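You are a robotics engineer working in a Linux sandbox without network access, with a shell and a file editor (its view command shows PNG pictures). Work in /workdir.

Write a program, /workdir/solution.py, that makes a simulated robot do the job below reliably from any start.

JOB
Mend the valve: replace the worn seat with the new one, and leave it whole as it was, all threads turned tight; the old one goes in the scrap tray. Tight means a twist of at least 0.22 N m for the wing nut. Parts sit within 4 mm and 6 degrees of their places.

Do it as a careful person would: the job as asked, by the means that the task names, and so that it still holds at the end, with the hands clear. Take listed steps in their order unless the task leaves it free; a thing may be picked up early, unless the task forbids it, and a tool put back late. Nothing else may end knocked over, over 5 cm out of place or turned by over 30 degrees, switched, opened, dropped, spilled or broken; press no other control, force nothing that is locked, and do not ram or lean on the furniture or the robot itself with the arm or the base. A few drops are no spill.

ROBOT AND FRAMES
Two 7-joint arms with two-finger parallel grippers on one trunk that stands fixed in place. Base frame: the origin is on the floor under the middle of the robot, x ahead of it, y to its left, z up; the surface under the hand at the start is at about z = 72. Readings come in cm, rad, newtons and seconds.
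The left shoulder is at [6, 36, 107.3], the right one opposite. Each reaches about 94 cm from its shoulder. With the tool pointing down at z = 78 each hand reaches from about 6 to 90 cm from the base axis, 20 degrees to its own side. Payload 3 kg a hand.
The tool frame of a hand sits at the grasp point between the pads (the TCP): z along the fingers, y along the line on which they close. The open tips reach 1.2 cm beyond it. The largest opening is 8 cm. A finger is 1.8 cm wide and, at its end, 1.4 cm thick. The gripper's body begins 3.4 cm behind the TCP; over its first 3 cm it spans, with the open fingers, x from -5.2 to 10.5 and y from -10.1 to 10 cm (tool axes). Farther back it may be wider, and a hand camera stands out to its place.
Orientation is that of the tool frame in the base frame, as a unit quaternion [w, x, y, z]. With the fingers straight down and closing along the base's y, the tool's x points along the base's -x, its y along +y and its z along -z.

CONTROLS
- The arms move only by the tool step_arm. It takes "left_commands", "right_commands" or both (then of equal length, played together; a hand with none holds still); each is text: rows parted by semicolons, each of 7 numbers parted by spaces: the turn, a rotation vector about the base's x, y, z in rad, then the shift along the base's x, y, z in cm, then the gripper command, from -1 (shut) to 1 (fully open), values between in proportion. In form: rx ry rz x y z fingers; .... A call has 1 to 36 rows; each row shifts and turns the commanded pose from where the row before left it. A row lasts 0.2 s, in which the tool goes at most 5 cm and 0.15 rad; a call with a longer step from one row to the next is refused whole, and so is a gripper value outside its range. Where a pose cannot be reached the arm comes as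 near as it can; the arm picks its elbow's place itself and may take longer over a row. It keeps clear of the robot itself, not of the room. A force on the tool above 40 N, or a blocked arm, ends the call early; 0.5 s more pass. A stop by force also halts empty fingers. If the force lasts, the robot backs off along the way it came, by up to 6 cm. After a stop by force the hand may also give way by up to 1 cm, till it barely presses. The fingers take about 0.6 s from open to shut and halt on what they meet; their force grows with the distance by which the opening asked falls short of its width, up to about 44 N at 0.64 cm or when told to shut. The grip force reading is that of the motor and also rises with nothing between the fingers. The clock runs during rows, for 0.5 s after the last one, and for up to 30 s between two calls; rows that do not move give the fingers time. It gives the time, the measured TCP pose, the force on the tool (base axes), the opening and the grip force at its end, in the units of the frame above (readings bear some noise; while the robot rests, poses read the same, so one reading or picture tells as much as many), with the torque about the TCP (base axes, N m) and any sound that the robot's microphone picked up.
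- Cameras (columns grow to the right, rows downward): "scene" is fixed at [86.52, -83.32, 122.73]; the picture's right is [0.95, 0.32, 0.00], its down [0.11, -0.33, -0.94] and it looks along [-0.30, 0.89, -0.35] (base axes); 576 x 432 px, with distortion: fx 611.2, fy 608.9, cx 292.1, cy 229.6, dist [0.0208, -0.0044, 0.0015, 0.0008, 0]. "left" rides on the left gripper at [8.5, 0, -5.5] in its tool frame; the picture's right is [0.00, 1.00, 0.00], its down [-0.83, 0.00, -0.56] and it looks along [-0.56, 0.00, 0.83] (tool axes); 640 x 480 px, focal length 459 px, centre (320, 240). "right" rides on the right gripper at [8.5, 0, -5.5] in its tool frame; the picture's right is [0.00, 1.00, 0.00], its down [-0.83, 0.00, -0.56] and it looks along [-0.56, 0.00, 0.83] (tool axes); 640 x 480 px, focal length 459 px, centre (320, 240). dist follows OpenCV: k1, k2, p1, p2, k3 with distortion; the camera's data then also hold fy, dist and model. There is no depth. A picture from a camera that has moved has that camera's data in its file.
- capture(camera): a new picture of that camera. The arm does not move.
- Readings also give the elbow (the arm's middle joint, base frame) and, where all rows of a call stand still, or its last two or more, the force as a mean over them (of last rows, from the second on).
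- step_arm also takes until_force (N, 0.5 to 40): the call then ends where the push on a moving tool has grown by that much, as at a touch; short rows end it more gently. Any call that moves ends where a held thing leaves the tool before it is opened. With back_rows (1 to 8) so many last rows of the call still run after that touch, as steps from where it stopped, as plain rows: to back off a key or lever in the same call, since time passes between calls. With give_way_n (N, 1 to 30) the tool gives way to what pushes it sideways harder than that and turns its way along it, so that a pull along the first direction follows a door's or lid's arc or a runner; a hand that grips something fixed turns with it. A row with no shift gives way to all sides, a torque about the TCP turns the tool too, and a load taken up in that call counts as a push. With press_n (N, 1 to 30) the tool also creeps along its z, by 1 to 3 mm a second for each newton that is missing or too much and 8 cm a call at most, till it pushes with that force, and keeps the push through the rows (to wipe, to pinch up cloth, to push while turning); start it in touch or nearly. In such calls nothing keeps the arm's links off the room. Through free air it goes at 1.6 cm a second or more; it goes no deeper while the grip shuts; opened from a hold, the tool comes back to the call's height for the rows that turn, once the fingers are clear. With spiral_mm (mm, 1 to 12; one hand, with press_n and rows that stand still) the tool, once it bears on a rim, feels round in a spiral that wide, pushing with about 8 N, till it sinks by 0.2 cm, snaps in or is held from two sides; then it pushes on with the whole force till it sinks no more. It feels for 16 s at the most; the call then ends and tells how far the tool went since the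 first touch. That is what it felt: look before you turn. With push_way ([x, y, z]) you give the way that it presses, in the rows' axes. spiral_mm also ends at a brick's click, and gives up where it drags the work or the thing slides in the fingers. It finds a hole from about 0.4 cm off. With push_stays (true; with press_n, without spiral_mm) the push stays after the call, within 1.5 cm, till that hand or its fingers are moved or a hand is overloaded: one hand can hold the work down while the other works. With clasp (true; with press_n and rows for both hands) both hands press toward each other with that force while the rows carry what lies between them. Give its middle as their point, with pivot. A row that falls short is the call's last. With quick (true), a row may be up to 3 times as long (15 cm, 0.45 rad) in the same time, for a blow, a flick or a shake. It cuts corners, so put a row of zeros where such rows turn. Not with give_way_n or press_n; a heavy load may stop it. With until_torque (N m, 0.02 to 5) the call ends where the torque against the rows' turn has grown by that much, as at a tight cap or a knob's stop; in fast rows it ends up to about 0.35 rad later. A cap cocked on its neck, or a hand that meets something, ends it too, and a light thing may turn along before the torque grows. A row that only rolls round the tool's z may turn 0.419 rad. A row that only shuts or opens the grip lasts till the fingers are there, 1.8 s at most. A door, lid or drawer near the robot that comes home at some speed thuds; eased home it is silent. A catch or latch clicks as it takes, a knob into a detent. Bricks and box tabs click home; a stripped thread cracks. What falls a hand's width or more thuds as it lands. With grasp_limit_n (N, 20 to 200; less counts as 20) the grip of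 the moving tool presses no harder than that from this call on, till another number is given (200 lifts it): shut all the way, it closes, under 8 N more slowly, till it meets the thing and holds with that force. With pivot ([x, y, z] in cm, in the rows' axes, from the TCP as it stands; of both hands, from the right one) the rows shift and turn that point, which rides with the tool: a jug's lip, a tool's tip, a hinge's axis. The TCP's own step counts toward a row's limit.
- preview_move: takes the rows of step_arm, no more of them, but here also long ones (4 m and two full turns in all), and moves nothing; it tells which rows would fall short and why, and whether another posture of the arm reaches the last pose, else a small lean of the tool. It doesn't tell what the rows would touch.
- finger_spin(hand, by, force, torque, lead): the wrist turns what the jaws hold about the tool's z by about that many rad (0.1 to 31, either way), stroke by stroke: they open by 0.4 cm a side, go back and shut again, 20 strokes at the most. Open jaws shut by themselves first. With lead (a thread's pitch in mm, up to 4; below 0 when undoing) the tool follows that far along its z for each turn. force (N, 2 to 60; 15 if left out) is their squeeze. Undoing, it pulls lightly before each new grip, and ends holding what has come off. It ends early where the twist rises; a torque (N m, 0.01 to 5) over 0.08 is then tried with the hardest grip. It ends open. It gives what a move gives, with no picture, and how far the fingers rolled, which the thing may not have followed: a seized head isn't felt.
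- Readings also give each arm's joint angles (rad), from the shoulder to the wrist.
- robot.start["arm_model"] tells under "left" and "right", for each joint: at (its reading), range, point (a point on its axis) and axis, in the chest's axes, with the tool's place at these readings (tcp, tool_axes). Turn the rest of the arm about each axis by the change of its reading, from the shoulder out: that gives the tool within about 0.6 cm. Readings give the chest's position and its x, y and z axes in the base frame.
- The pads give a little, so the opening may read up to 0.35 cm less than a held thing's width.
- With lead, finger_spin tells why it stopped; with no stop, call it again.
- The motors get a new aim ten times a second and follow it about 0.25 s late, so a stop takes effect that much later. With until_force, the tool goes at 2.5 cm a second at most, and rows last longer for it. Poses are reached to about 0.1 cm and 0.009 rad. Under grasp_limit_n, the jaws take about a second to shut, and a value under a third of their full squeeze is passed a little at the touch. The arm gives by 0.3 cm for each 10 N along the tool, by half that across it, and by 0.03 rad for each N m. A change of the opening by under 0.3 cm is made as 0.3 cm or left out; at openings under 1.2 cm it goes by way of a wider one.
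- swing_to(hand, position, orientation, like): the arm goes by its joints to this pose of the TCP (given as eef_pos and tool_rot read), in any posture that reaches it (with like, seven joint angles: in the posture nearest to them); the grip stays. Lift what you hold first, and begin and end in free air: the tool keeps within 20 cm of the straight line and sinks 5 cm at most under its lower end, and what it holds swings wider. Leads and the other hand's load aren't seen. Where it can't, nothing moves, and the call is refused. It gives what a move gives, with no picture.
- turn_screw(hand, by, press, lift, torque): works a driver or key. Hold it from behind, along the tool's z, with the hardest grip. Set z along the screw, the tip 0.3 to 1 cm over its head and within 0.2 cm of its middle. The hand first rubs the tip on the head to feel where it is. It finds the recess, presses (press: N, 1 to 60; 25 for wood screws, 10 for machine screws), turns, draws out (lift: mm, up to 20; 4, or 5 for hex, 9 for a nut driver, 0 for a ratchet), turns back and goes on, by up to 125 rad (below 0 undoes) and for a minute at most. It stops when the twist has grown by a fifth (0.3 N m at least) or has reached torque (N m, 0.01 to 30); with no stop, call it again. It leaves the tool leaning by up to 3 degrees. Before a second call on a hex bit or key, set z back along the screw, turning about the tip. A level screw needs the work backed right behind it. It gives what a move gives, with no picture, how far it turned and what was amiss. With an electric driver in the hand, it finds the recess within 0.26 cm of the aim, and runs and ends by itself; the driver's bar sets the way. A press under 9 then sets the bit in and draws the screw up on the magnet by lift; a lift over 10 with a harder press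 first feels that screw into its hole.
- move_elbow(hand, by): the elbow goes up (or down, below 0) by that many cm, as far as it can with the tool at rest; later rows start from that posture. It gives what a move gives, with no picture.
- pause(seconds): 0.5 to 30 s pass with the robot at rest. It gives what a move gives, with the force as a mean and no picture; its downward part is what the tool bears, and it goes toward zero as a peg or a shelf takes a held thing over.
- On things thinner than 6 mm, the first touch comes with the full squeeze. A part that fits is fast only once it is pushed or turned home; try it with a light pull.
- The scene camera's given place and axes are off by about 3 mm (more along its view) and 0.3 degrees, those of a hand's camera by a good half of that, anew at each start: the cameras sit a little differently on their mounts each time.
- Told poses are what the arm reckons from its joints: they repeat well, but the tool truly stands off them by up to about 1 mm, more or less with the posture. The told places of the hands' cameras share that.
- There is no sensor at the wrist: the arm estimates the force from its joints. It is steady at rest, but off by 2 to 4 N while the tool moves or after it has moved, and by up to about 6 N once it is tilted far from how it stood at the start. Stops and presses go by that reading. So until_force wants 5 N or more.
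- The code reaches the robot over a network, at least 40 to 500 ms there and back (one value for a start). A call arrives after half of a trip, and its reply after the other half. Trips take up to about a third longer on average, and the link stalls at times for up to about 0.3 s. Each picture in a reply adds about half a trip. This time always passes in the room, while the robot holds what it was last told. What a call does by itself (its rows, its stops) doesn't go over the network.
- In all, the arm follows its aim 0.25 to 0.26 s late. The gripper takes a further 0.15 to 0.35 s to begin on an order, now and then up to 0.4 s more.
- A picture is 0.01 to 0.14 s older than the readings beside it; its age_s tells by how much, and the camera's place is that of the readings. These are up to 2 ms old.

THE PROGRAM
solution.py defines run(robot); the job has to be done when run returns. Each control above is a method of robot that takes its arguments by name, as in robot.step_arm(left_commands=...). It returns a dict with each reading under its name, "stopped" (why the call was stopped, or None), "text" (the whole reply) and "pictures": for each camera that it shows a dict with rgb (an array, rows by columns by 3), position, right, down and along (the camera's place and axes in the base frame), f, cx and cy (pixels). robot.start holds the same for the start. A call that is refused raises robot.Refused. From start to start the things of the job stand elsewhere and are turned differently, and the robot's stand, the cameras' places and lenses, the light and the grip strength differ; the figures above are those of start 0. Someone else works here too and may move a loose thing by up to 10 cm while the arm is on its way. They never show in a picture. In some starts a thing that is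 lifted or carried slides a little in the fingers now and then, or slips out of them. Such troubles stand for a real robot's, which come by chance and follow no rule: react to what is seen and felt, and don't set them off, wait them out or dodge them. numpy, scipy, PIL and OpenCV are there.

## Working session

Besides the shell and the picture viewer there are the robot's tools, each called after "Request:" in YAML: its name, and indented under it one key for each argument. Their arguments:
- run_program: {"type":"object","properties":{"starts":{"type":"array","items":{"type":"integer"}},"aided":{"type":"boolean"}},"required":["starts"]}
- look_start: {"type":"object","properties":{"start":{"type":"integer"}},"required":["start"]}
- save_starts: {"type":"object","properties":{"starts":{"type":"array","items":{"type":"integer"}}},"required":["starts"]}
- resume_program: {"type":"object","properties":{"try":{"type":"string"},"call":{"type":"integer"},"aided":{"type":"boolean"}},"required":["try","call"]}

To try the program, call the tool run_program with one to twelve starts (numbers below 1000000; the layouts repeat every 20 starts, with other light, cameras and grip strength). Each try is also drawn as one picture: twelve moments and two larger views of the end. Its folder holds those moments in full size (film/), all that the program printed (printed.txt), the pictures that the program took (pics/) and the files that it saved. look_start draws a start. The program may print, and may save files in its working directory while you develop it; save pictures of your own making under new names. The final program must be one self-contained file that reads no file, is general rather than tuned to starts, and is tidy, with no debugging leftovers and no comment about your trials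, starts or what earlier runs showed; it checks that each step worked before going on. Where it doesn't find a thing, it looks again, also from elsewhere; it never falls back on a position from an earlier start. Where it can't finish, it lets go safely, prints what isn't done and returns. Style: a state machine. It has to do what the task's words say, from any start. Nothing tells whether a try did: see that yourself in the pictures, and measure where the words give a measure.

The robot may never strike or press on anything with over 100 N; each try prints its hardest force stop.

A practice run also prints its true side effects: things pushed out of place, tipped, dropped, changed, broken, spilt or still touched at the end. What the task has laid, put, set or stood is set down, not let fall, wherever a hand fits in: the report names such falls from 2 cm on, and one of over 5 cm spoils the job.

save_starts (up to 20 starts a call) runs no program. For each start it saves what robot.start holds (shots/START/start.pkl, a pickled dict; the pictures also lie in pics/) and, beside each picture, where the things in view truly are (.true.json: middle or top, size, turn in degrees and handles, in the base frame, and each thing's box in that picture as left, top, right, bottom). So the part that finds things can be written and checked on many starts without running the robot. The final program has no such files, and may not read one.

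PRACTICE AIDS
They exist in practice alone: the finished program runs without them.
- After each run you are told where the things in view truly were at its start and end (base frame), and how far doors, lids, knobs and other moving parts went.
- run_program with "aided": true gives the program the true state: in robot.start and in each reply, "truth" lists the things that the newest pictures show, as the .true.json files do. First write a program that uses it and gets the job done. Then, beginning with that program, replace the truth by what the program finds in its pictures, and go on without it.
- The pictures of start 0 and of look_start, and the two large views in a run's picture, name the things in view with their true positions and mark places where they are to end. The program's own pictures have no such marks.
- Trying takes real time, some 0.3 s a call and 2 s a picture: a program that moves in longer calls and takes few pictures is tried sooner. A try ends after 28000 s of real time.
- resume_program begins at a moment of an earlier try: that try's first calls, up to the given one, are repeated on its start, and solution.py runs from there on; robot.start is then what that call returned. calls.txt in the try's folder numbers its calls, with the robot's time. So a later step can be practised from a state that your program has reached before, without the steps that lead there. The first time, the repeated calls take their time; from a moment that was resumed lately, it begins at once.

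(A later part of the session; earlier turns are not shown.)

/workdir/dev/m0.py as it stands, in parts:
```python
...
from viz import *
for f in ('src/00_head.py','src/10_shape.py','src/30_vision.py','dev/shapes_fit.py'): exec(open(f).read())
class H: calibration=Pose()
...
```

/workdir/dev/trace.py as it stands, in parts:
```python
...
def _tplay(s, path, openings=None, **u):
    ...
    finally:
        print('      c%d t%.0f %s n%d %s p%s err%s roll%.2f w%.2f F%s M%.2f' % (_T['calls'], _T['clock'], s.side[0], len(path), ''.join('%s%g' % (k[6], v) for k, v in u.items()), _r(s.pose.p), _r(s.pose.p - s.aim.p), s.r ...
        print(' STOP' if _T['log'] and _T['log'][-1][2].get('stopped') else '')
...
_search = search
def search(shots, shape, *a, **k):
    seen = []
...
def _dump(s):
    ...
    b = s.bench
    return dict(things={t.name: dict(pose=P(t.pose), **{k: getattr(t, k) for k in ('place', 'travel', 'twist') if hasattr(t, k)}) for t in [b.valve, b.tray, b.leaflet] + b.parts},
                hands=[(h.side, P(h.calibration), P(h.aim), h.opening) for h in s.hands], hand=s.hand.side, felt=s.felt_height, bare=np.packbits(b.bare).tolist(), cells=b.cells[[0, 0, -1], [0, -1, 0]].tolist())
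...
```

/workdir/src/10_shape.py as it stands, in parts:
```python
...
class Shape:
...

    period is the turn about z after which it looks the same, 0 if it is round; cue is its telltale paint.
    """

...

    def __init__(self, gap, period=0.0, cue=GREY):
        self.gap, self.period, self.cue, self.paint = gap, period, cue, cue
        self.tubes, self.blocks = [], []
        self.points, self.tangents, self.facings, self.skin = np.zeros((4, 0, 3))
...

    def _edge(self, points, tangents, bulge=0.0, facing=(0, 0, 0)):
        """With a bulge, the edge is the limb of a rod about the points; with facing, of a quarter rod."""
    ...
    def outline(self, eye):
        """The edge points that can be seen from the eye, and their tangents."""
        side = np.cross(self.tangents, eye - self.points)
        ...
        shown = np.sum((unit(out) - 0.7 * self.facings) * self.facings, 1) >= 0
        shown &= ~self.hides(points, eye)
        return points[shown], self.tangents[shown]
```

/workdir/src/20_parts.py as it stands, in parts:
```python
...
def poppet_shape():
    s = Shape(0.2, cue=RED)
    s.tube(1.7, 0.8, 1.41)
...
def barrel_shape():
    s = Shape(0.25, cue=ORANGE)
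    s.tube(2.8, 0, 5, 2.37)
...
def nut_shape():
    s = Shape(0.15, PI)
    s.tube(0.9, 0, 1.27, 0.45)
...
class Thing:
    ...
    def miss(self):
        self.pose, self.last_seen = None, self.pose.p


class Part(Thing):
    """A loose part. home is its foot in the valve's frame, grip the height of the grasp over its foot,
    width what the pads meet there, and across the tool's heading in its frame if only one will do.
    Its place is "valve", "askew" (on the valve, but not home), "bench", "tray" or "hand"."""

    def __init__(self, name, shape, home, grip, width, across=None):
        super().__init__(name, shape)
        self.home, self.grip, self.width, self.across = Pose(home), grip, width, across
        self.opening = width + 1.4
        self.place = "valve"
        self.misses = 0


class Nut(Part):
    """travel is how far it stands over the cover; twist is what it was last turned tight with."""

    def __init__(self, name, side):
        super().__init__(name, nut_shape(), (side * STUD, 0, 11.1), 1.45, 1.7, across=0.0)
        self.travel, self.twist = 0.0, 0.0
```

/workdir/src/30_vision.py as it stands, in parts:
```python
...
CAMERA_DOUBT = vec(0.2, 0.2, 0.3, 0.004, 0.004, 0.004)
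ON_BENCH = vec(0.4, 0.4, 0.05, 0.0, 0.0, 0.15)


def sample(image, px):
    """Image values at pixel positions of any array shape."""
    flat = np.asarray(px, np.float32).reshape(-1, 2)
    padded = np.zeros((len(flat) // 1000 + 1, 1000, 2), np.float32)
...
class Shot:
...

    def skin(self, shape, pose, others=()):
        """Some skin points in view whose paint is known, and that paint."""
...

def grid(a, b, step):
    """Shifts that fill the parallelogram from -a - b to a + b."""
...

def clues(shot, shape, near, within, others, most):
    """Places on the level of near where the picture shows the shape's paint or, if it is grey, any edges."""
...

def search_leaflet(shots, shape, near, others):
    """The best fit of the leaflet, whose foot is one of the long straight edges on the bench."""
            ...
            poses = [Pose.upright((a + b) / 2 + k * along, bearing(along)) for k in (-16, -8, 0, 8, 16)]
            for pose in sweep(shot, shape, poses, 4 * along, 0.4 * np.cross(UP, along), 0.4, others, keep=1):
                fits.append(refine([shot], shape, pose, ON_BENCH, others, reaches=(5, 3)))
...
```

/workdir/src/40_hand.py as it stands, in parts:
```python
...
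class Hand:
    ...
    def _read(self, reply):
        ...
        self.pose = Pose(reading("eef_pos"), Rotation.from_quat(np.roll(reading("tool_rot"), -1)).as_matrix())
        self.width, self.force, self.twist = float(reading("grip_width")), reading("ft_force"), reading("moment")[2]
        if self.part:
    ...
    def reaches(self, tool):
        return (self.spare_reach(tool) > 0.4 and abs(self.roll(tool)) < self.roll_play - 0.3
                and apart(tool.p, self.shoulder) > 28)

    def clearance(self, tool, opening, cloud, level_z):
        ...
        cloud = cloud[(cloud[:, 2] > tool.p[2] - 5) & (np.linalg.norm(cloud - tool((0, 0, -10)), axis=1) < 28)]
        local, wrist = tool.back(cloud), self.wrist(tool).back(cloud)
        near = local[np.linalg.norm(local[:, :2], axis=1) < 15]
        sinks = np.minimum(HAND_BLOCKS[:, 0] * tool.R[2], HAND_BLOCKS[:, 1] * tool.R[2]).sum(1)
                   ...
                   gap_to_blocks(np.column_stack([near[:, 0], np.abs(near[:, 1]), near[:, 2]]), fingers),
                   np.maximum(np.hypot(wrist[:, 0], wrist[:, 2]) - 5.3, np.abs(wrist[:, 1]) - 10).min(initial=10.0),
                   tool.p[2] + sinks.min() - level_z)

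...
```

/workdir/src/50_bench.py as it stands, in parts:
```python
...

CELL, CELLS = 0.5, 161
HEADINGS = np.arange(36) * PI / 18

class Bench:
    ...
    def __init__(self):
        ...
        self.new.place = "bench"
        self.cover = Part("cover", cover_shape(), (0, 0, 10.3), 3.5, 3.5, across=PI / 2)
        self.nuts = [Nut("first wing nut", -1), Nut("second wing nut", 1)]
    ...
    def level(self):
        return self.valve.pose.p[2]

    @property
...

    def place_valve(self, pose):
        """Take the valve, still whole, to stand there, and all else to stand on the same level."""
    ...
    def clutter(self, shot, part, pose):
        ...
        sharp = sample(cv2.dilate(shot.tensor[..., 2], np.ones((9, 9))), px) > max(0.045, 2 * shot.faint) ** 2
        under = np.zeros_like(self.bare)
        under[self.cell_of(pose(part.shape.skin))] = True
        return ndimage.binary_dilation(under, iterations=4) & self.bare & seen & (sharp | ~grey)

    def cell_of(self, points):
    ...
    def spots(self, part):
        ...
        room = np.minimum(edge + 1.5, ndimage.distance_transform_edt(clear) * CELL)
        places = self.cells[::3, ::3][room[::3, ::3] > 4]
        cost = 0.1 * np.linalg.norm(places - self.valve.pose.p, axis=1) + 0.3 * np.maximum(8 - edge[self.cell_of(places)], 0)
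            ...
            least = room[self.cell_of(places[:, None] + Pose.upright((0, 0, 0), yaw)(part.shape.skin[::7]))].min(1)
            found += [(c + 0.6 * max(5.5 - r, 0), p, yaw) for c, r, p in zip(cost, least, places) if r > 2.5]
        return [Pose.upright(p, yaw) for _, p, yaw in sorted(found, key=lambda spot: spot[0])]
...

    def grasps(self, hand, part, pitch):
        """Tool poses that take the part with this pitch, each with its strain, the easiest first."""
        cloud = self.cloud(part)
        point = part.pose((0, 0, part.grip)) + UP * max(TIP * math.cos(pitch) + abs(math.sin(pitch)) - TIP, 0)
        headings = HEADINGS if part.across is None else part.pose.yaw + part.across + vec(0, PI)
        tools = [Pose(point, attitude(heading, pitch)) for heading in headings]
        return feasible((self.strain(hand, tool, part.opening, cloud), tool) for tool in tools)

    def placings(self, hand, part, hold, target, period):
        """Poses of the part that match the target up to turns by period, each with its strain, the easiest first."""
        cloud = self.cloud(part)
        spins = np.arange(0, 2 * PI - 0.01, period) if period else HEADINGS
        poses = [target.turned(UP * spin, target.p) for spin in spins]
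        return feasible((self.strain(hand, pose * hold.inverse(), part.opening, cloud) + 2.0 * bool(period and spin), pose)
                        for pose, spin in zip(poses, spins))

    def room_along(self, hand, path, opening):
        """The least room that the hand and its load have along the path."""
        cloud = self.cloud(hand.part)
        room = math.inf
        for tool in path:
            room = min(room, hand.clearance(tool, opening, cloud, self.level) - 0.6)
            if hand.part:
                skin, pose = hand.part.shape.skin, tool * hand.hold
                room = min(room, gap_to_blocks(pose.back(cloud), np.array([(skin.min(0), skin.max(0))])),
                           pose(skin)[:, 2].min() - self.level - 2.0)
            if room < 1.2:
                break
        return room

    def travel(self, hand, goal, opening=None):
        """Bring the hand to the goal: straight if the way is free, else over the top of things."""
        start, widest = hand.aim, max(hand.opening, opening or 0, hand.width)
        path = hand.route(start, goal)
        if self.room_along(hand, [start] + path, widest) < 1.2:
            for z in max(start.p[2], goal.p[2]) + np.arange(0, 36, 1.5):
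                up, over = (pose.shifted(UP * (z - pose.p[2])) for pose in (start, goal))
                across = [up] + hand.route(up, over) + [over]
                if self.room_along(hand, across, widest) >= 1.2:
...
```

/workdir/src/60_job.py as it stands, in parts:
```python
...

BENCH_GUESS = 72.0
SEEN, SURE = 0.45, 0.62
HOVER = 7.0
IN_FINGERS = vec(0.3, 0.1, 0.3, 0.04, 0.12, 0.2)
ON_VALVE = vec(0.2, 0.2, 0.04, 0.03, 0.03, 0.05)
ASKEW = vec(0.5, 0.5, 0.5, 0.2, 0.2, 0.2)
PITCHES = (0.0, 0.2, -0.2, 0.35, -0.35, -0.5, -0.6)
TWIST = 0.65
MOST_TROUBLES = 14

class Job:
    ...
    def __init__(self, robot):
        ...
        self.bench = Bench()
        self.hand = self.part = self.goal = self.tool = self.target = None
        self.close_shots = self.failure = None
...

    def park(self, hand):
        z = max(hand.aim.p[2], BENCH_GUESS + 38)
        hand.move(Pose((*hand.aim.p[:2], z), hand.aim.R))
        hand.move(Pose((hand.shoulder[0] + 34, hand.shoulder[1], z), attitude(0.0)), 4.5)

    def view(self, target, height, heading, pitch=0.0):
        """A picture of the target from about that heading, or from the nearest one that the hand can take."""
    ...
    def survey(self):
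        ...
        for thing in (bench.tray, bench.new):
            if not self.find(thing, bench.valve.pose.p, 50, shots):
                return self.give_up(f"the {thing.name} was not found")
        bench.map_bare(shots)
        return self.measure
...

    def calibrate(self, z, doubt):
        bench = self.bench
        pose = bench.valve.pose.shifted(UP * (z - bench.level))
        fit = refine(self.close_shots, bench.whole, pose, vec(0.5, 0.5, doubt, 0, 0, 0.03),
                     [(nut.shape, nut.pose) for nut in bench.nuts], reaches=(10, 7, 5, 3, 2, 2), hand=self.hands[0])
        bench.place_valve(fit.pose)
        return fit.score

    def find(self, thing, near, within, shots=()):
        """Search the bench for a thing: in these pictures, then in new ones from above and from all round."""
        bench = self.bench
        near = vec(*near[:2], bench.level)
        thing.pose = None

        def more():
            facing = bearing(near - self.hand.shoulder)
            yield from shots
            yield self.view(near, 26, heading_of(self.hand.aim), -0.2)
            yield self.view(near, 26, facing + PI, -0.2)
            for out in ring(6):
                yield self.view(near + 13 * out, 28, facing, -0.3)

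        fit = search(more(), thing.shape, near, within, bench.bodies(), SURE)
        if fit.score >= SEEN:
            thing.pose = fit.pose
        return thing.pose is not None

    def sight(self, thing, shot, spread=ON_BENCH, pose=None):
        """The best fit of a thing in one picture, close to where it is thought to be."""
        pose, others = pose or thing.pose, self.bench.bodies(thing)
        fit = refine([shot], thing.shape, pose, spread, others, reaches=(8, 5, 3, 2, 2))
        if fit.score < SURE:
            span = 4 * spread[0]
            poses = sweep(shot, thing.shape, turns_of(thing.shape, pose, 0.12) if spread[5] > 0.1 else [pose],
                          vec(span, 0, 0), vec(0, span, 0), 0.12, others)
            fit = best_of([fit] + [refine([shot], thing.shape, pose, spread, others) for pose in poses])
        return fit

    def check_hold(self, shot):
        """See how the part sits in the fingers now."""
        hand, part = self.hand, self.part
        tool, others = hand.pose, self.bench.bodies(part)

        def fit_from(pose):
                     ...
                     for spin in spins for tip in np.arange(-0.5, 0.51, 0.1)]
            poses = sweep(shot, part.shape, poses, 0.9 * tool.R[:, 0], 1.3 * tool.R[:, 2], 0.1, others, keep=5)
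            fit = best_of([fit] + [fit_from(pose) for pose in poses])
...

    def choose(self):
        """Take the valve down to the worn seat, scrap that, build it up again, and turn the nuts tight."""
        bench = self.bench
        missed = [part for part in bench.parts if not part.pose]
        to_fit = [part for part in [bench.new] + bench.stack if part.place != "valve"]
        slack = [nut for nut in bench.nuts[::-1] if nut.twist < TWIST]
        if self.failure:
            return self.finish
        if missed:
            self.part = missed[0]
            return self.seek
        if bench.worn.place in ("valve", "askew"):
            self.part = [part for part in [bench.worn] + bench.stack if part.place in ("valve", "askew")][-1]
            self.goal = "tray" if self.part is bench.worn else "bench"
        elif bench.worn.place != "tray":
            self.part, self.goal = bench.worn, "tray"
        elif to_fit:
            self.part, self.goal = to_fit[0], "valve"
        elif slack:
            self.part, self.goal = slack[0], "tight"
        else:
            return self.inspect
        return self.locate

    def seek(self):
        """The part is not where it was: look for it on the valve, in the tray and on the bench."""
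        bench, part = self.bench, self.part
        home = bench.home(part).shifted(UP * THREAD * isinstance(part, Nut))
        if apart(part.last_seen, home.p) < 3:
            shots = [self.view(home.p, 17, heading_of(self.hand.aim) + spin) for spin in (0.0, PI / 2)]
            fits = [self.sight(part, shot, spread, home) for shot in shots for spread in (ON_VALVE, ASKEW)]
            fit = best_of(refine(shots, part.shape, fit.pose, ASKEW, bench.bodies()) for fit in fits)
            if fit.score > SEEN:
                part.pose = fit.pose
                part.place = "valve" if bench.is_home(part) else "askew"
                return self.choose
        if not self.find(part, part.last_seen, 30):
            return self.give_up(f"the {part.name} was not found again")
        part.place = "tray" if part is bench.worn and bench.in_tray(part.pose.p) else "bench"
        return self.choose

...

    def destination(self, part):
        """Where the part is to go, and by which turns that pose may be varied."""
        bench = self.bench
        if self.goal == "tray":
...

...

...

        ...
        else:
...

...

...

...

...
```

```bash
cd /workdir && cp -r src tmp/src_015 && cat > tmp/e21.py <<'EOF'
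import sys; sys.path.insert(0,'dev')
from ed import *

# ---------------- shapes
sub('10_shape.py', '''        shown &= ~self.hides(points, eye)
''', '''        shown &= np.linalg.norm(side, axis=1) > np.linalg.norm(eye - points, axis=1) * (0.618 * np.arange(len(side)) % 0.8)
        shown &= ~self.hides(points, eye)
''')
sub('10_shape.py', '''"""The edge points that can be seen from the eye, and their tangents."""''',
 '''"""The edge points that can be seen from the eye, and their tangents. Foreshortened edges are thinned out."""''')
sub('10_shape.py', '''    period is the turn about z after which it looks the same, 0 if it is round; cue is its telltale paint.
    """''', '''    period is the turn about z after which it looks the same, 0 if it is round; cue is its telltale paint;
    tumbles are the tilts at which it comes to rest when it topples.
    """''')
sub('10_shape.py', '''    def __init__(self, gap, period=0.0, cue=GREY):
        self.gap, self.period, self.cue, self.paint = gap, period, cue, cue
''', '''    def __init__(self, gap, period=0.0, cue=GREY, tumbles=()):
        self.gap, self.period, self.cue, self.paint, self.tumbles = gap, period, cue, cue, tumbles
''')
sub('10_shape.py', '''    def _edge(self, points''', '''    def middle(self, pose):
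        return pose((0, 0, self.height / 2))

    def lowest(self, pose):
        return pose(self.skin)[:, 2].min()

    def resting(self, R, point):
        """The pose, so turned, whose middle is over the point and whose lowest part is on the point's level."""
        pose = Pose(point, R)
        return pose.shifted(point - vec(*self.middle(pose)[:2], self.lowest(pose)))

    def _edge(self, points''')
sub('20_parts.py', 'Shape(0.2, cue=RED)', 'Shape(0.2, cue=RED, tumbles=(1.8, 0.85))')
sub('20_parts.py', 'Shape(0.25, cue=ORANGE)', 'Shape(0.25, cue=ORANGE, tumbles=(PI / 2,))')
sub('20_parts.py', 'Shape(0.15, PI)', 'Shape(0.15, PI, tumbles=(PI / 2,))')
sub('20_parts.py', 'self.pose, self.last_seen = None, self.pose.p', 'self.pose, self.last_seen = None, self.pose or self.last_seen')
between('20_parts.py', 'class Part(Thing)', None, '''class Part(Thing):
    """A loose part. home is its foot in the valve's frame, grip the height of the grasp over its foot,
    width what the pads meet there, and jaw the line in its frame on which they close if only one will do.
    Its place is "valve", "bench", "tray", "hand" or "askew", which is anywhere and anyhow else."""

    def __init__(self, name, shape, home, grip, width, jaw=None):
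        super().__init__(name, shape)
        self.home, self.grip, self.width, self.jaw = Pose(home), grip, width, jaw
        self.place = "valve"
        self.misses = 0

    @property
    def opening(self):
        return self.width + 1.4


class Nut(Part):
    """travel is how far it stands over the cover and twist what it was last turned tight with.
    On its stud, its stage is "running", "down" or "tight"."""

    def __init__(self, name, side):
        super().__init__(name, nut_shape(), (side * STUD, 0, 11.1), 1.45, 1.7, jaw=(0, 1, 0))
        self.travel, self.twist, self.stage = 0.0, 0.0, "tight"
''')

# ---------------- vision
sub('30_vision.py', '''    def skin(self, shape, pose, others=()):''', '''    def without(self, bodies):
        """Blot out the edges that these (shape, pose) pairs account for."""
        known = np.zeros(self.tensor.shape[:2], np.uint8)
        for shape, pose in bodies:
            points, px, normals, _ = self.outline(shape, pose, bodies)
            halves = 0.6 * shape.gap * self.focal[0] / self.camera.back(points)[:, 2:] * normals[:, ::-1] * (1, -1)
            cv2.polylines(known, np.rint(np.stack([px - halves, px + halves], 1)).astype(np.int32), False, 1, 4)
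        self.tensor[known > 0] = 0
        return self

    def skin(self, shape, pose, others=()):''')
between('30_vision.py', 'def grid(', 'def clues(', '''def grid(step, *spans):
    """Shifts that fill the room from minus to plus each of the spans."""
    shifts = np.zeros((1, 3))
    for span in spans:
        shares = np.linspace(-1, 1, 2 * max(1, round(np.linalg.norm(span) / step)) + 1)
        shifts = (shifts[:, None] + np.outer(shares, span)).reshape(-1, 3)
    return shifts


def square(step, half):
    return grid(step, vec(half, 0, 0), vec(0, half, 0))


def sweep(shots, shape, poses, shifts, step, others=(), keep=3):
    """The few best of these poses, each tried at all the shifts: first by a few edge points, then by many."""
    blurs = [0.45 * step * shot.focal[0] / np.linalg.norm(poses[0].p - shot.camera.p) for shot in shots]
    tensors = [cv2.GaussianBlur(shot.tensor, (0, 0), min(blur, 6.0)) for shot, blur in zip(shots, blurs)]
    fits = []
    for pose in poses:
        outlines = [shot.outline(shape, pose, others) for shot in shots]
        share = min(outline[3] for outline in outlines)
        if share < 0.15:
            continue
        left = shifts
        for count, survivors in ((16, 1500), (120, 60))[len(shifts) < 3000:]:
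            marks = np.zeros(len(left))
            for shot, tensor, (points, _, normals, _) in zip(shots, tensors, outlines):
                every = len(points) // count + 1
                px = shot.project(points[::every] + left[:, None])
                marks += (shot.agreement(px, normals[::every], tensor) * shot.inside(px, 1)).mean(1)
            top = np.argsort(-marks)[:survivors]
            left, marks = left[top], marks[top] * min(1.0, share / 0.4)
        skin, paints = shots[0].skin(shape, pose, others)
        marks *= shots[0].likeness(skin + left[:, None], paints)
        for _ in range(2):
            best = marks.argmax()
            fits.append(Fit(pose.shifted(left[best]), marks[best]))
            marks[np.linalg.norm(left - left[best], axis=1) < 2 * step] = 0
    return [fit.pose for fit in sorted(fits, key=lambda fit: -fit.score)[:keep]]


def turns_of(shape, pose, step):
    """The pose turned about the vertical, in steps that move the shape's rim by about twice so much."""
    period, radius = (shape.period, shape.radius) if pose.tilt < 0.5 else (2 * PI, max(shape.radius, shape.height / 2))
    count = max(1, round(period * radius / (2 * step)))
    return [pose.turned(UP * k * period / count, shape.middle(pose)) for k in range(count)]


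def toppled(shape, point, step):
    """All the poses in which the shape may lie at this point."""
    return [pose for tilt in shape.tumbles for pose in turns_of(shape, shape.resting(turn((tilt, 0, 0)), point), step)]


''')
between('30_vision.py', 'def search(shots', 'def search_leaflet(', '''def search(shots, shape, near, within, others=(), enough=0.55, fallen=False):
    """The best fit of a shape that stands, or has fallen over, on the level of near and within so much of it."""
    step = 0.15 + 0.035 * shape.radius
    shifts = square(step, 1.0 + 0.6 * shape.radius + 1.5 * fallen)
    best = Fit()
    for shot in shots:
        for place in clues(shot, shape, near, within, others, 10 if shape.cue == GREY else 4):
            poses = toppled(shape, place, step) if fallen else turns_of(shape, Pose(place), step)
            for pose in sweep([shot], shape, poses, shifts, step, others):
                fit = refine([shot], shape, pose, ASKEW * (1, 1, 0.1, 1, 1, 1) if fallen else ON_BENCH, others)
                fit.score *= min(1.0, 0.15 + shot.outline(shape, fit.pose, others)[3])
                best = best_of([best, fit])
            if best.score > enough:
                return best
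    return best


def search_heap(shots, shape, near, height, others, enough):
    """The best fit, in pictures from several sides, of a shape that rests anyhow up to so high over near."""
    step = 0.24 + 0.015 * shape.radius
    shifts = grid(step, vec(5.5, 0, 0), vec(0, 5.5, 0), UP * height / 2)
    upright = turns_of(shape, near.shifted(UP * height / 2), step)
    upright = [pose for pose in upright if abs(wrap(pose.yaw - near.yaw, PI)) * shape.radius < 4]
    leaning = [[pose.turned(out * min(0.25, 0.85 / shape.radius) * k, pose.p) for pose in upright for out in ring(2 + 4 * k)]
               for k in (1, 2)]
    best = Fit()
    for poses in (upright, leaning[0], toppled(shape, upright[0].p, step), leaning[1]):
        if poses and best.score < enough:
            best = best_of([best] + [refine(shots, shape, pose, ASKEW, others, reaches=FAR)
                                     for pose in sweep(shots, shape, poses, shifts, step, keep=8)])
    return best


''')
sub('30_vision.py', '''sweep(shot, shape, poses, 4 * along, 0.4 * np.cross(UP, along), 0.4, others, keep=1)''',
    '''sweep([shot], shape, poses, grid(0.4, 4 * along, 0.4 * np.cross(UP, along)), 0.4, others, keep=1)''')
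sub('30_vision.py', '''ON_BENCH = vec(0.4, 0.4, 0.05, 0.0, 0.0, 0.15)
''', '''ON_BENCH = vec(0.4, 0.4, 0.05, 0.0, 0.0, 0.15)
ON_VALVE = vec(0.2, 0.2, 0.04, 0.03, 0.03, 0.05)
IN_FINGERS = vec(0.3, 0.1, 0.3, 0.04, 0.12, 0.2)
ASKEW = vec(0.5, 0.5, 0.5, 0.2, 0.2, 0.2)
FAR = (10, 10, 7, 7, 5, 5, 3, 2, 2)
''')
sub('60_job.py', '''IN_FINGERS = vec(0.3, 0.1, 0.3, 0.04, 0.12, 0.2)
ON_VALVE = vec(0.2, 0.2, 0.04, 0.03, 0.03, 0.05)
ASKEW = vec(0.5, 0.5, 0.5, 0.2, 0.2, 0.2)
''', '')
sub('60_job.py', 'BENCH_GUESS = 72.0\n', '')
sub('60_job.py', 'PITCHES = (0.0, 0.2, -0.2, 0.35, -0.35, -0.5, -0.6)\n', '')
sub('60_job.py', 'MOST_TROUBLES = 14', 'MOST_TROUBLES = 25')

# ---------------- hand
sub('40_hand.py', '''        self.width, self.force, self.twist = float(reading("grip_width")), reading("ft_force"), reading("moment")[2]''',
 '''        self.width, self.twist = float(reading("grip_width")), reading("moment")[2]''')
sub('../dev/trace.py', "[int(round(x)) for x in s.force]", "[int(round(x)) for x in [l[2] for l in _T['log'] if s.side + '_ft_force' in l[2]][-1][s.side + '_ft_force']]")
sub('40_hand.py', '''        return (self.spare_reach(tool) > 0.4 and abs(self.roll(tool)) < self.roll_play - 0.3
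                and apart(tool.p, self.shoulder) > 28)''', '''        return (self.spare_reach(tool) > 0.4 and abs(self.roll(tool)) < self.roll_play - 0.3
                and apart(tool.p, self.shoulder) > 28 and unit(tool.p - self.shoulder) @ tool.R[:, 2] < 0.9)''')
sub('40_hand.py', '''        local, wrist = tool.back(cloud), self.wrist(tool).back(cloud)
''', '''        wrist = self.wrist(tool)
        local, round_wrist = tool.back(cloud), wrist.back(cloud)
''')
sub('40_hand.py', '''                   np.maximum(np.hypot(wrist[:, 0], wrist[:, 2]) - 5.3, np.abs(wrist[:, 1]) - 10).min(initial=10.0),
                   tool.p[2] + sinks.min() - level_z)''', '''                   np.maximum(np.hypot(*round_wrist[:, ::2].T) - 5.3, np.abs(round_wrist[:, 1]) - 10).min(initial=10.0),
                   tool.p[2] + sinks.min() - level_z, wrist.p[2] - 6.5 - 10 * abs(wrist.R[2, 1]) - level_z)''')

# ---------------- bench
sub('50_bench.py', 'CELL, CELLS = 0.5, 161\n', 'BENCH_GUESS = 72.0\nCELL, CELLS = 0.5, 161\nPITCHES = (0.0, 0.2, -0.2, 0.35, -0.35, -0.5, -0.6)\n')
sub('50_bench.py', 'across=PI / 2', 'jaw=(1, 0, 0)')
sub('50_bench.py', '        return self.valve.pose.p[2]\n', '        return self.valve.pose.p[2] if self.valve.pose else BENCH_GUESS\n')
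sub('50_bench.py', '''    def place_valve(self, pose):''', '''    def on_stud(self, part):
        off = part.pose.p - self.home(part).p
        return isinstance(part, Nut) and math.hypot(*off[:2]) < 0.33 and -0.3 < off[2] < THREAD + 0.3 and part.pose.tilt < 0.2

    def place_of(self, part):
        """Where a part counts as being that has been found again."""
        height = part.shape.lowest(part.pose) - self.level
        if self.is_home(part) and not isinstance(part, Nut):
            return "valve"
        if part is self.worn and self.in_tray(part.shape.middle(part.pose)) and height < 1.0:
            return "tray"
        return "bench" if abs(height) < 0.35 and part.pose.tilt < 0.1 else "askew"

    def place_valve(self, pose):''')
sub('50_bench.py', 'room[::3, ::3] > 4]', 'room[::3, ::3] > 3]')
sub('50_bench.py', 'if r > 2.5]', 'if r > 2.0]')
between('50_bench.py', '    def grasps(self', '    def placings(', '''    def grasps(self, hand, part, pitch):
        """Tool poses that take the part with this pitch, each with its strain, the easiest first."""
        cloud, point = self.cloud(part), part.pose((0, 0, part.grip))
        point[2] = max(point[2], part.shape.lowest(part.pose) + TIP + 0.23)
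        point[2] += max(TIP * math.cos(pitch) + abs(math.sin(pitch)) - TIP, 0)
        headings = HEADINGS if part.jaw is None else bearing(part.pose.R @ part.jaw) + vec(PI / 2, -PI / 2)
        tools = [Pose(point, attitude(heading, pitch)) for heading in headings]
        skews = [abs(tool.R[:, 1] @ part.pose.R[:, 2]) for tool in tools]
        return feasible((self.strain(hand, tool, part.opening, cloud) + 10 * skew, tool)
                        for tool, skew in zip(tools, skews) if skew < 0.4)

    def hooks(self, hand, part):
        """Tool poses that put the edge of one wide open finger into the part's bore, the easiest first."""
        cloud, options = self.cloud(part), []
        for pitch, way, side, heading in itertools.product((0.25, 0.35, 0.5), (-1, 1), (-1, 1), HEADINGS):
            R = attitude(heading, way * pitch)
            edge = part.pose.p + UP * (part.shape.height - 0.4) - 0.45 * way * level(heading)
            tool = Pose(edge - R @ vec(0.9 * way, 4.7 * side, TIP), R)
            options.append((self.strain(hand, tool, 8.0, cloud), tool))
        return feasible(options)

    def drags(self, hand, part, tool):
        """Shifts that bring the hooked part along a free way to where it can be grasped, the best first."""
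        cloud, start, options = self.cloud(part), part.pose, []
        low = cloud[cloud[:, 2] < self.level + part.shape.height + 0.5]
        for out in ring(16):
            for length in np.arange(1.5, 10, 1.5) if out @ unit(tool.R[:, 2] * (1, 1, 0)) < 0.3 else ():
                shift = out * length
                if (np.hypot(*(low - start.p - shift)[:, :2].T).min() < part.shape.radius + 0.4
                        or self.strain(hand, tool.shifted(shift), 8.0, cloud) == math.inf):
                    break
                part.pose = start.shifted(shift)
                ease = [strain + 3 * abs(pitch) for pitch in PITCHES for strain, _ in self.grasps(hand, part, pitch)[:1]]
                options.append((min(ease, default=20 + apart(part.pose.p, hand.shoulder)) + 0.1 * length, shift))
        part.pose = start
        return feasible(options)

''')

# ---------------- job
sub('60_job.py', 'self.tool = self.target = None', 'self.tool = self.target = self.shift = None')
between('60_job.py', '    def park(self', '    def view(', '''    def park(self, hand):
        self.bench.travel(hand, Pose((hand.shoulder[0] + 34, hand.shoulder[1], self.bench.level + 38), attitude(0.0)))

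''')
sub('60_job.py', '''            if not self.find(thing, bench.valve.pose.p, 50, shots):
                return self.give_up(f"the {thing.name} was not found")
        bench.map_bare(shots)''', '''            thing.pose = None
            fit = self.scan(thing, bench.valve.pose.p, 50, shots)
            if fit.score < SEEN:
                return self.give_up(f"the {thing.name} was not found")
            thing.pose = fit.pose
        bench.map_bare(shots)''')
between('60_job.py', '    def calibrate(', '    def check_hold(', '''    def calibrate(self, z, doubt):
        bench = self.bench
        pose = bench.valve.pose.shifted(UP * (z - bench.level))
        fit = refine(self.close_shots, bench.whole, pose, vec(0.5, 0.5, doubt, 0, 0, 0.03),
                     [(nut.shape, nut.pose) for nut in bench.nuts], reaches=(14, 14) + FAR, hand=self.hands[0])
        bench.place_valve(fit.pose)
        return fit.score

    def scan(self, thing, near, within, shots=()):
        """Search the bench for a thing: in these pictures, then in new ones from above and from all round."""
        near, others = vec(*near[:2], self.bench.level), self.bench.bodies(thing)
        facing = bearing(near - self.hand.shoulder)
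        views = [(near, 26, heading_of(self.hand.aim), -0.2), (near, 26, facing + PI, -0.2)]
        views += [(near + 14 * out, 28, facing, -0.3) for out in ring(6)]
        best = Fit()
        for shot in itertools.chain(shots, (self.view(*view).without(others) for view in views)):
            for fallen in (False, True)[:1 + bool(thing.shape.tumbles)]:
                best = best_of([best, search([shot], thing.shape, near, within, others, SURE, fallen)])
                if best.score > SURE:
                    return best
        return best

    def two_views(self, point, thing):
        """Pictures of a point from two sides, with the edges of all things but this one blotted out."""
        first = self.view(point, 20, heading_of(self.hand.aim))
        spin = -math.copysign(PI / 2, self.hand.roll(self.hand.aim))
        second = self.view(point, 20, heading_of(self.hand.aim) + spin)
        return [shot.without(self.bench.bodies(thing)) for shot in (first, second)]

    def sight(self, thing, shot, spread=ON_BENCH):
        """The best fit of a thing in one picture, close to where it is thought to be."""
        others = self.bench.bodies(thing)
        fit = refine([shot], thing.shape, thing.pose, spread, others, reaches=(8, 5, 3, 2, 2))
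        if fit.score < SURE:
            poses = turns_of(thing.shape, thing.pose, 0.12) if spread[5] > 0.1 else [thing.pose]
            poses = sweep([shot], thing.shape, poses, square(0.12, 4 * spread[0]), 0.12, others)
            fit = best_of([fit] + [refine([shot], thing.shape, pose, spread, others) for pose in poses])
        return fit

    def check_tray(self, shot):
        """See where the tray stands now. Returns how far it has been moved."""
        tray = self.bench.tray
        before, fit = tray.pose, self.sight(tray, shot)
        if fit.score < SEEN:
            fit = self.scan(tray, before.p, 30)
        if fit.score < SEEN:
            raise Trouble("the scrap tray does not show")
        tray.pose = fit.pose
        return apart(before.p, tray.pose.p)

''')
sub('60_job.py', '''sweep(shot, part.shape, poses, 0.9 * tool.R[:, 0], 1.3 * tool.R[:, 2], 0.1, others, keep=5)''',
 '''sweep([shot], part.shape, poses, grid(0.1, 0.9 * tool.R[:, 0], 2.4 * tool.R[:, 2]), 0.1, others, keep=5)''')
between('60_job.py', '    def choose(self)', '    def destination(', '''    def choose(self):
        """Take the valve down to the worn seat, scrap that, build it up again, and turn the nuts tight."""
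        bench = self.bench
        build = [bench.new] + bench.stack
        built = list(itertools.takewhile(lambda part: part.place == "valve", build))
        missed = [part for part in bench.parts if not part.pose]
        wrong = [part for part in bench.parts if part.place in ("valve", "askew") and part not in built]
        running, down = ([nut for nut in bench.nuts if nut in built and nut.stage == stage] for stage in ("running", "down"))
        if self.failure:
            return self.finish
        if missed:
            self.part = missed[-1]
            return self.seek
        if wrong:
            self.part, self.goal = wrong[-1], "tray" if wrong[-1] is bench.worn else "bench"
        elif bench.worn.place != "tray":
            self.part, self.goal = bench.worn, "tray"
        elif running:
            self.part, self.goal = running[0], "tight"
        elif built != build:
            self.part, self.goal = build[len(built)], "valve"
        elif down:
            self.part, self.goal = down[-1], "tight"
        else:
            return self.inspect
        return self.locate

    def seek(self):
        """The part is not where it was: look for it there, on and beside the valve, and then all over the bench."""
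        bench, part = self.bench, self.part
        last, shape, others = part.last_seen, part.shape, bench.bodies()
        near, cloud = Pose.upright((*last.p[:2], bench.level), last.yaw), bench.cloud()
        height = cloud[np.hypot(*(cloud - near.p)[:, :2].T) < 6, 2].max(initial=bench.level) - bench.level + 0.6

        def close_fit(pose):
            return refine(shots, shape, pose, ASKEW, others, reaches=FAR) if pose else Fit()

        shots = self.two_views(near.p + UP * min(0.6 * height + 1, 9), part)
        fit = best_of([close_fit(bench.home(part)), close_fit(search(shots, shape, near.p, 15, others).pose)])
        if fit.score < SURE:
            fit = best_of([fit, search_heap(shots, shape, near, height, others, SURE)])
        if fit.score < SURE:
            far = self.scan(part, near.p, 35)
            if far.score > 0.3:
                shots = self.two_views(shape.middle(far.pose), part)
                fit = best_of([fit, close_fit(far.pose)])
        if fit.score < SEEN:
            return self.give_up(f"the {part.name} was not found again")
        spin = wrap(fit.pose.yaw - last.yaw, shape.period) if shape.period else 0.0
        part.pose = Pose(fit.pose.p, fit.pose.R @ turn(UP * (last.yaw + spin - fit.pose.yaw) * (fit.pose.tilt < 0.5)))
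        if part is bench.worn and apart(part.pose.p, bench.tray.pose.p) < 15:
            self.check_tray(shots[0])
        part.place = bench.place_of(part)
        if part.place == "bench":
            part.pose = Pose.upright((*part.pose.p[:2], bench.level), part.pose.yaw)
        elif bench.on_stud(part):
            part.travel, part.stage = np.clip(part.pose.p[2] - bench.home(part).p[2], 0, THREAD), "running"
            part.pose, part.place = self.nut_pose(part.pose.yaw), "valve" if part.travel < 0.4 * THREAD else "askew"
        return self.choose

''')
between('60_job.py', '    def plan_grasp(self)', '    def grasp(self)', '''    def plan_grasp(self):
        """Choose hand and grasp. What cannot go straight to its goal is first brought to a handier place."""
        bench, part = self.bench, self.part
        if bench.on_stud(part):
            return self.hands[0], self.nut_grasp(1 if self.goal == "bench" else -1)
        fallback = []
        for hand in self.hands:
            for pitch in PITCHES:
                grasps = bench.grasps(hand, part, pitch)[:2]
                fallback += [(strain + 3 * abs(pitch) + 2 * (hand is not self.hands[0]), hand, tool) for strain, tool in grasps]
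                if self.goal == "tray" or self.goal == "valve" and hand is self.hands[0] and not pitch:
                    grasps = feasible((strain + onward, tool) for strain, tool in grasps for onward, _ in bench.placings(
                        hand, part, tool.inverse() * part.pose, *self.destination(part))[:1])
                elif self.goal == "valve":
                    continue
                if grasps and grasps[0][0] < 7:
                    return hand, grasps[0][1]
        if not fallback:
            return self.plan_drag()
        self.goal = "bench"
        return min(fallback, key=lambda option: option[0])[1:]

    def plan_drag(self):
        """A part that no hand can grasp where it stands may still be drawn nearer by one finger."""
        bench, part = self.bench, self.part
        options = []
        for hand in self.hands if part.place == "bench" and part in (bench.new, bench.worn) else ():
            for strain, tool in bench.hooks(hand, part)[:6]:
                options += [(strain + cost, hand, tool, shift) for cost, shift in bench.drags(hand, part, tool)[:1]]
        if not options:
            raise Trouble(f"no hand can get at the {part.name}")
        self.goal = "nearer"
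        _, hand, tool, self.shift = feasible(options)[0]
        return hand, tool

    # ---- moving a part

    def locate(self):
        """Hover over the part and see exactly where it is."""
        bench, part = self.bench, self.part
        hand, self.tool = self.plan_grasp()
        if hand is not self.hand:
            self.park(self.hand)
            self.hand = hand
        bench.travel(hand, self.tool.shifted(UP * HOVER), 8.0 if self.goal == "nearer" else part.opening)
        shot = hand.look()
        if bench.on_stud(part):
            fit = self.sight(part, shot, vec(0.05, 0.05, 0.1, 0, 0, 0.3))
            fit.pose = Pose.upright(part.pose.p, fit.pose.yaw)
        else:
            fit = self.sight(part, shot, ON_BENCH if part.place == "bench" else ON_VALVE)
        if fit.score < (0.3 if bench.on_stud(part) else SEEN):
            part.miss()
            raise Trouble(f"the {part.name} is not where it was")
        shift, spin = fit.pose.p - part.pose.p, wrap(fit.pose.yaw - part.pose.yaw, part.shape.period or 2 * PI)
        spin *= part.jaw is not None
        part.pose = fit.pose
        if np.linalg.norm(shift) > 0.7 or abs(spin) > 0.3:
            return self.choose
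        self.tool = self.tool.turned(UP * spin, self.tool.p).shifted(shift)
        hand.move(self.tool.shifted(UP * HOVER))
        return self.drag if self.goal == "nearer" else self.grasp

    def drag(self):
        """Hook one finger into the part's bore, and draw it along the bench."""
        hand, part = self.hand, self.part
        hand.feel(self.tool, gently=1.2)
        if hand.pose.p[2] > self.tool.p[2] + 0.8:
            raise Trouble(f"the fingers met something over the {part.name}")
        start = hand.pose.p
        hand.feel(hand.aim.shifted(self.shift), 12.0)
        part.pose = part.pose.shifted(hand.pose.p - start)
        part.miss()
        hand.rise(HOVER)
        self.troubles += 1
        return self.choose

''')
sub('60_job.py', '''        hand, part = self.hand, self.part
        hand.move(self.tool.shifted(UP * HOVER))
        if self.on_stud() and not self.felt_height:''', '''        hand, part, on_stud = self.hand, self.part, self.bench.on_stud(self.part)
        if on_stud and not self.felt_height:''')
sub('60_job.py', '''hand.pose.p[2] > self.tool.p[2] + 0.3:
            raise Trouble(f"the fingers met something over the {part.name}")''', '''hand.pose.p[2] > self.tool.p[2] + 0.45:
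            self.doubt(part)
            raise Trouble(f"the fingers met something over the {part.name}")''')
sub('60_job.py', '''            raise Trouble(f"the fingers did not get the {part.name}")
        if self.on_stud():''', '''            self.doubt(part)
            raise Trouble(f"the fingers did not get the {part.name}")
        if on_stud:''')
sub('60_job.py', '''    def feel_height(self):''', '''    def doubt(self, part):
        """Have the part looked for afresh, unless a thread holds it."""
        if not self.bench.on_stud(part):
            part.miss()

    def feel_height(self):''')
between('60_job.py', '    def lift(self)', '    def plan_placing(', '''    def lift(self):
        """Draw the part straight up, clear of what it stood on or in. The pads have squared and centred it."""
        hand, part = self.hand, self.part
        hold = hand.pose.inverse() * part.pose
        hold = hold.turned(np.cross(hold.R[:, 2], unit(hold.R[:, 2] * (1, 0, 1))), hold((0, 0, part.grip)))
        hold.p[1] -= hold((0, 0, part.grip))[1]
        hand.part, hand.hold, part.place = part, hold, "hand"
        if hand.rise(2.5, 30.0):
            hand.part = None
            part.miss()
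            raise Trouble(f"the {part.name} is stuck")
        return self.carry

''')
between('60_job.py', '''        if self.goal == "tray":
            before, fit''', '    def fit(self)', '''        if self.goal == "tray" and self.check_tray(shot) > 0.6:
            return self.carry
        self.tool = self.target * hand.hold.inverse()
        if bench.strain(hand, self.tool, part.opening, bench.cloud(part)) == math.inf:
            raise Trouble(f"the {part.name} has shifted in the fingers")
        hand.move(self.tool.shifted(UP * hover))
        return self.fit if self.goal == "valve" else self.set_down

    def set_down(self):
        """Lower the part till it bears on the bench or the tray's floor. It may have slid in the fingers meanwhile."""
        bench, hand, part = self.bench, self.hand, self.part
        if not hand.feel(self.tool.shifted(-UP * 1.0), gently=1.8):
            raise Trouble(f"the {part.name} found nothing to stand on")
        if hand.pose.p[2] > self.tool.p[2] + 0.45:
            self.check_hold(hand.look())
            if part.pose.p[2] > self.target.p[2] + 0.45:
                bench.bare &= ~bench.under(part, self.target)
                raise Trouble(f"the {part.name} met something on its way down")
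        return self.release

''')
sub('50_bench.py', '''        under = np.zeros_like(self.bare)
        under[self.cell_of(pose(part.shape.skin))] = True
        return ndimage.binary_dilation(under, iterations=4) & self.bare & seen & (sharp | ~grey)
''', '''        return self.under(part, pose) & self.bare & seen & (sharp | ~grey)

    def under(self, part, pose):
        cells = np.zeros_like(self.bare)
        cells[self.cell_of(pose(part.shape.skin))] = True
        return ndimage.binary_dilation(cells, iterations=4)
''')
sub('60_job.py', '''            part.misses += 1
            raise Trouble(f"the {part.name} stopped {short:.2f} cm short of its place")
''', '''            self.count_miss()
            raise Trouble(f"the {part.name} stopped {short:.2f} cm short of its place")
''')
sub('60_job.py', '''    def press(self, force):''', '''    def count_miss(self):
        """After every third miss the part is put down, to be taken anew, and those beneath it are looked at again."""
        bench, part = self.bench, self.part
        part.misses += 1
        if part.misses % 3 == 0:
            self.goal = "bench"
            for below in [other for other in [bench.new] + bench.stack[:4] if other.place == "valve"][-2:]:
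                below.suspect = True

    def press(self, force):''')
sub('60_job.py', '''        nut.misses += 1
        raise''', '''        self.count_miss()
        raise''')
between('60_job.py', '    def release(self)', '    # ---- threads', '''    def release(self):
        """Let go, and see that the part stands as it should."""
        bench, part = self.bench, self.part
        part.pose = Pose.upright((*part.pose.p[:2], self.target.p[2]), part.pose.yaw)
        part.place = self.goal
        self.let_go()
        shot = self.hand.look()
        fit = self.sight(part, shot, ON_VALVE if self.goal == "valve" else ON_BENCH)
        part.pose = fit.pose
        if self.goal == "tray":
            self.check_tray(shot)
        if fit.score < SEEN or self.goal != "bench" and bench.place_of(part) != self.goal:
            part.miss()
            raise Trouble(f"the {part.name} does not show where it was put")
        return self.choose

''')
sub('60_job.py', '''        start, rows = hand.aim, math.ceil(abs(angle) / swing)
''', '''        start, rows, off = hand.aim, math.ceil(abs(angle) / swing), hand.pose.p - hand.aim.p
''')
sub('60_job.py', '''        nut.travel = max(nut.travel''', '''        if abs(turned) > 2.5:
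            pull = (off + hand.pose.p - hand.aim.p) * (0.25, 0.25, 0)
            nut.home = nut.home.shifted(pull @ self.bench.valve.pose.R)
        nut.travel = max(nut.travel''')
sub('60_job.py', '''"""Turn the gripped nut and follow its thread. Returns whether the twist stopped it."""''',
 '''"""Turn the gripped nut and follow its thread. Returns whether the twist stopped it.

        How the stud pulls the tool aside over half a turn tells where it truly stands.
        """''')
sub('60_job.py', '''        nut.twist = 0.0
        for _ in range(24):''', '''        nut.twist, nut.stage = 0.0, "running"
        for _ in range(24):''')
sub('60_job.py', '''hand.part, nut.place = None, "valve"''', '''hand.part, nut.place, nut.stage = None, "valve", "running"''')
sub('60_job.py', '''        while nut.travel > 0.05:
            if self.turn_down((nut.travel - 0.04) * 2 * PI / PITCH, 0.39, until_torque=0.45):
                break
        if all(other.place == "valve" for other in self.bench.nuts):''', '''        while nut.stage == "running" and nut.travel > 0.05:
            if self.turn_down((nut.travel - 0.04) * 2 * PI / PITCH, 0.39, until_torque=0.45):
                break
        nut.stage = "down"
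        if all(other.place == "valve" and other.stage != "running" for other in self.bench.nuts):''')
sub('60_job.py', 'stops, turned = int(nut.twist < 0), 0.0', 'stops, turned = int(nut.twist > 0), 0.0')
sub('60_job.py', '''        for other in bench.nuts:
            if other.twist and turned > 2.0:
                other.twist = -1.0
        nut.twist = hand.twist
''', '''        if turned > 2.0:
            for other in bench.nuts:
                other.stage = "down"
        nut.twist, nut.stage = hand.twist, "tight"
''')
sub('60_job.py', '''"""Turn ever more slowly as the twist rises, till it is well over what counts as tight."""''',
 '''"""Turn ever more slowly as the twist rises, till it is well over what counts as tight.

        If that takes long, the cover may have settled, and the other nut is tried again.
        """''')
sub('60_job.py', 'nut.place == "valve" and nut.twist < TWIST]', 'nut.place == "valve" and nut.stage != "tight"]')
sub('60_job.py', '''        if self.sight(worn, shot).score < SEEN:
''', '''        self.check_tray(shot)
        if self.sight(worn, shot).score < SEEN or bench.place_of(worn) != "tray":
''')
sub('../dev/trace.py', "('place', 'travel', 'twist')", "('place', 'travel', 'twist', 'stage')")
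EOF
python3 tmp/e21.py && ./build.sh
```

```text
1941 solution.py
```

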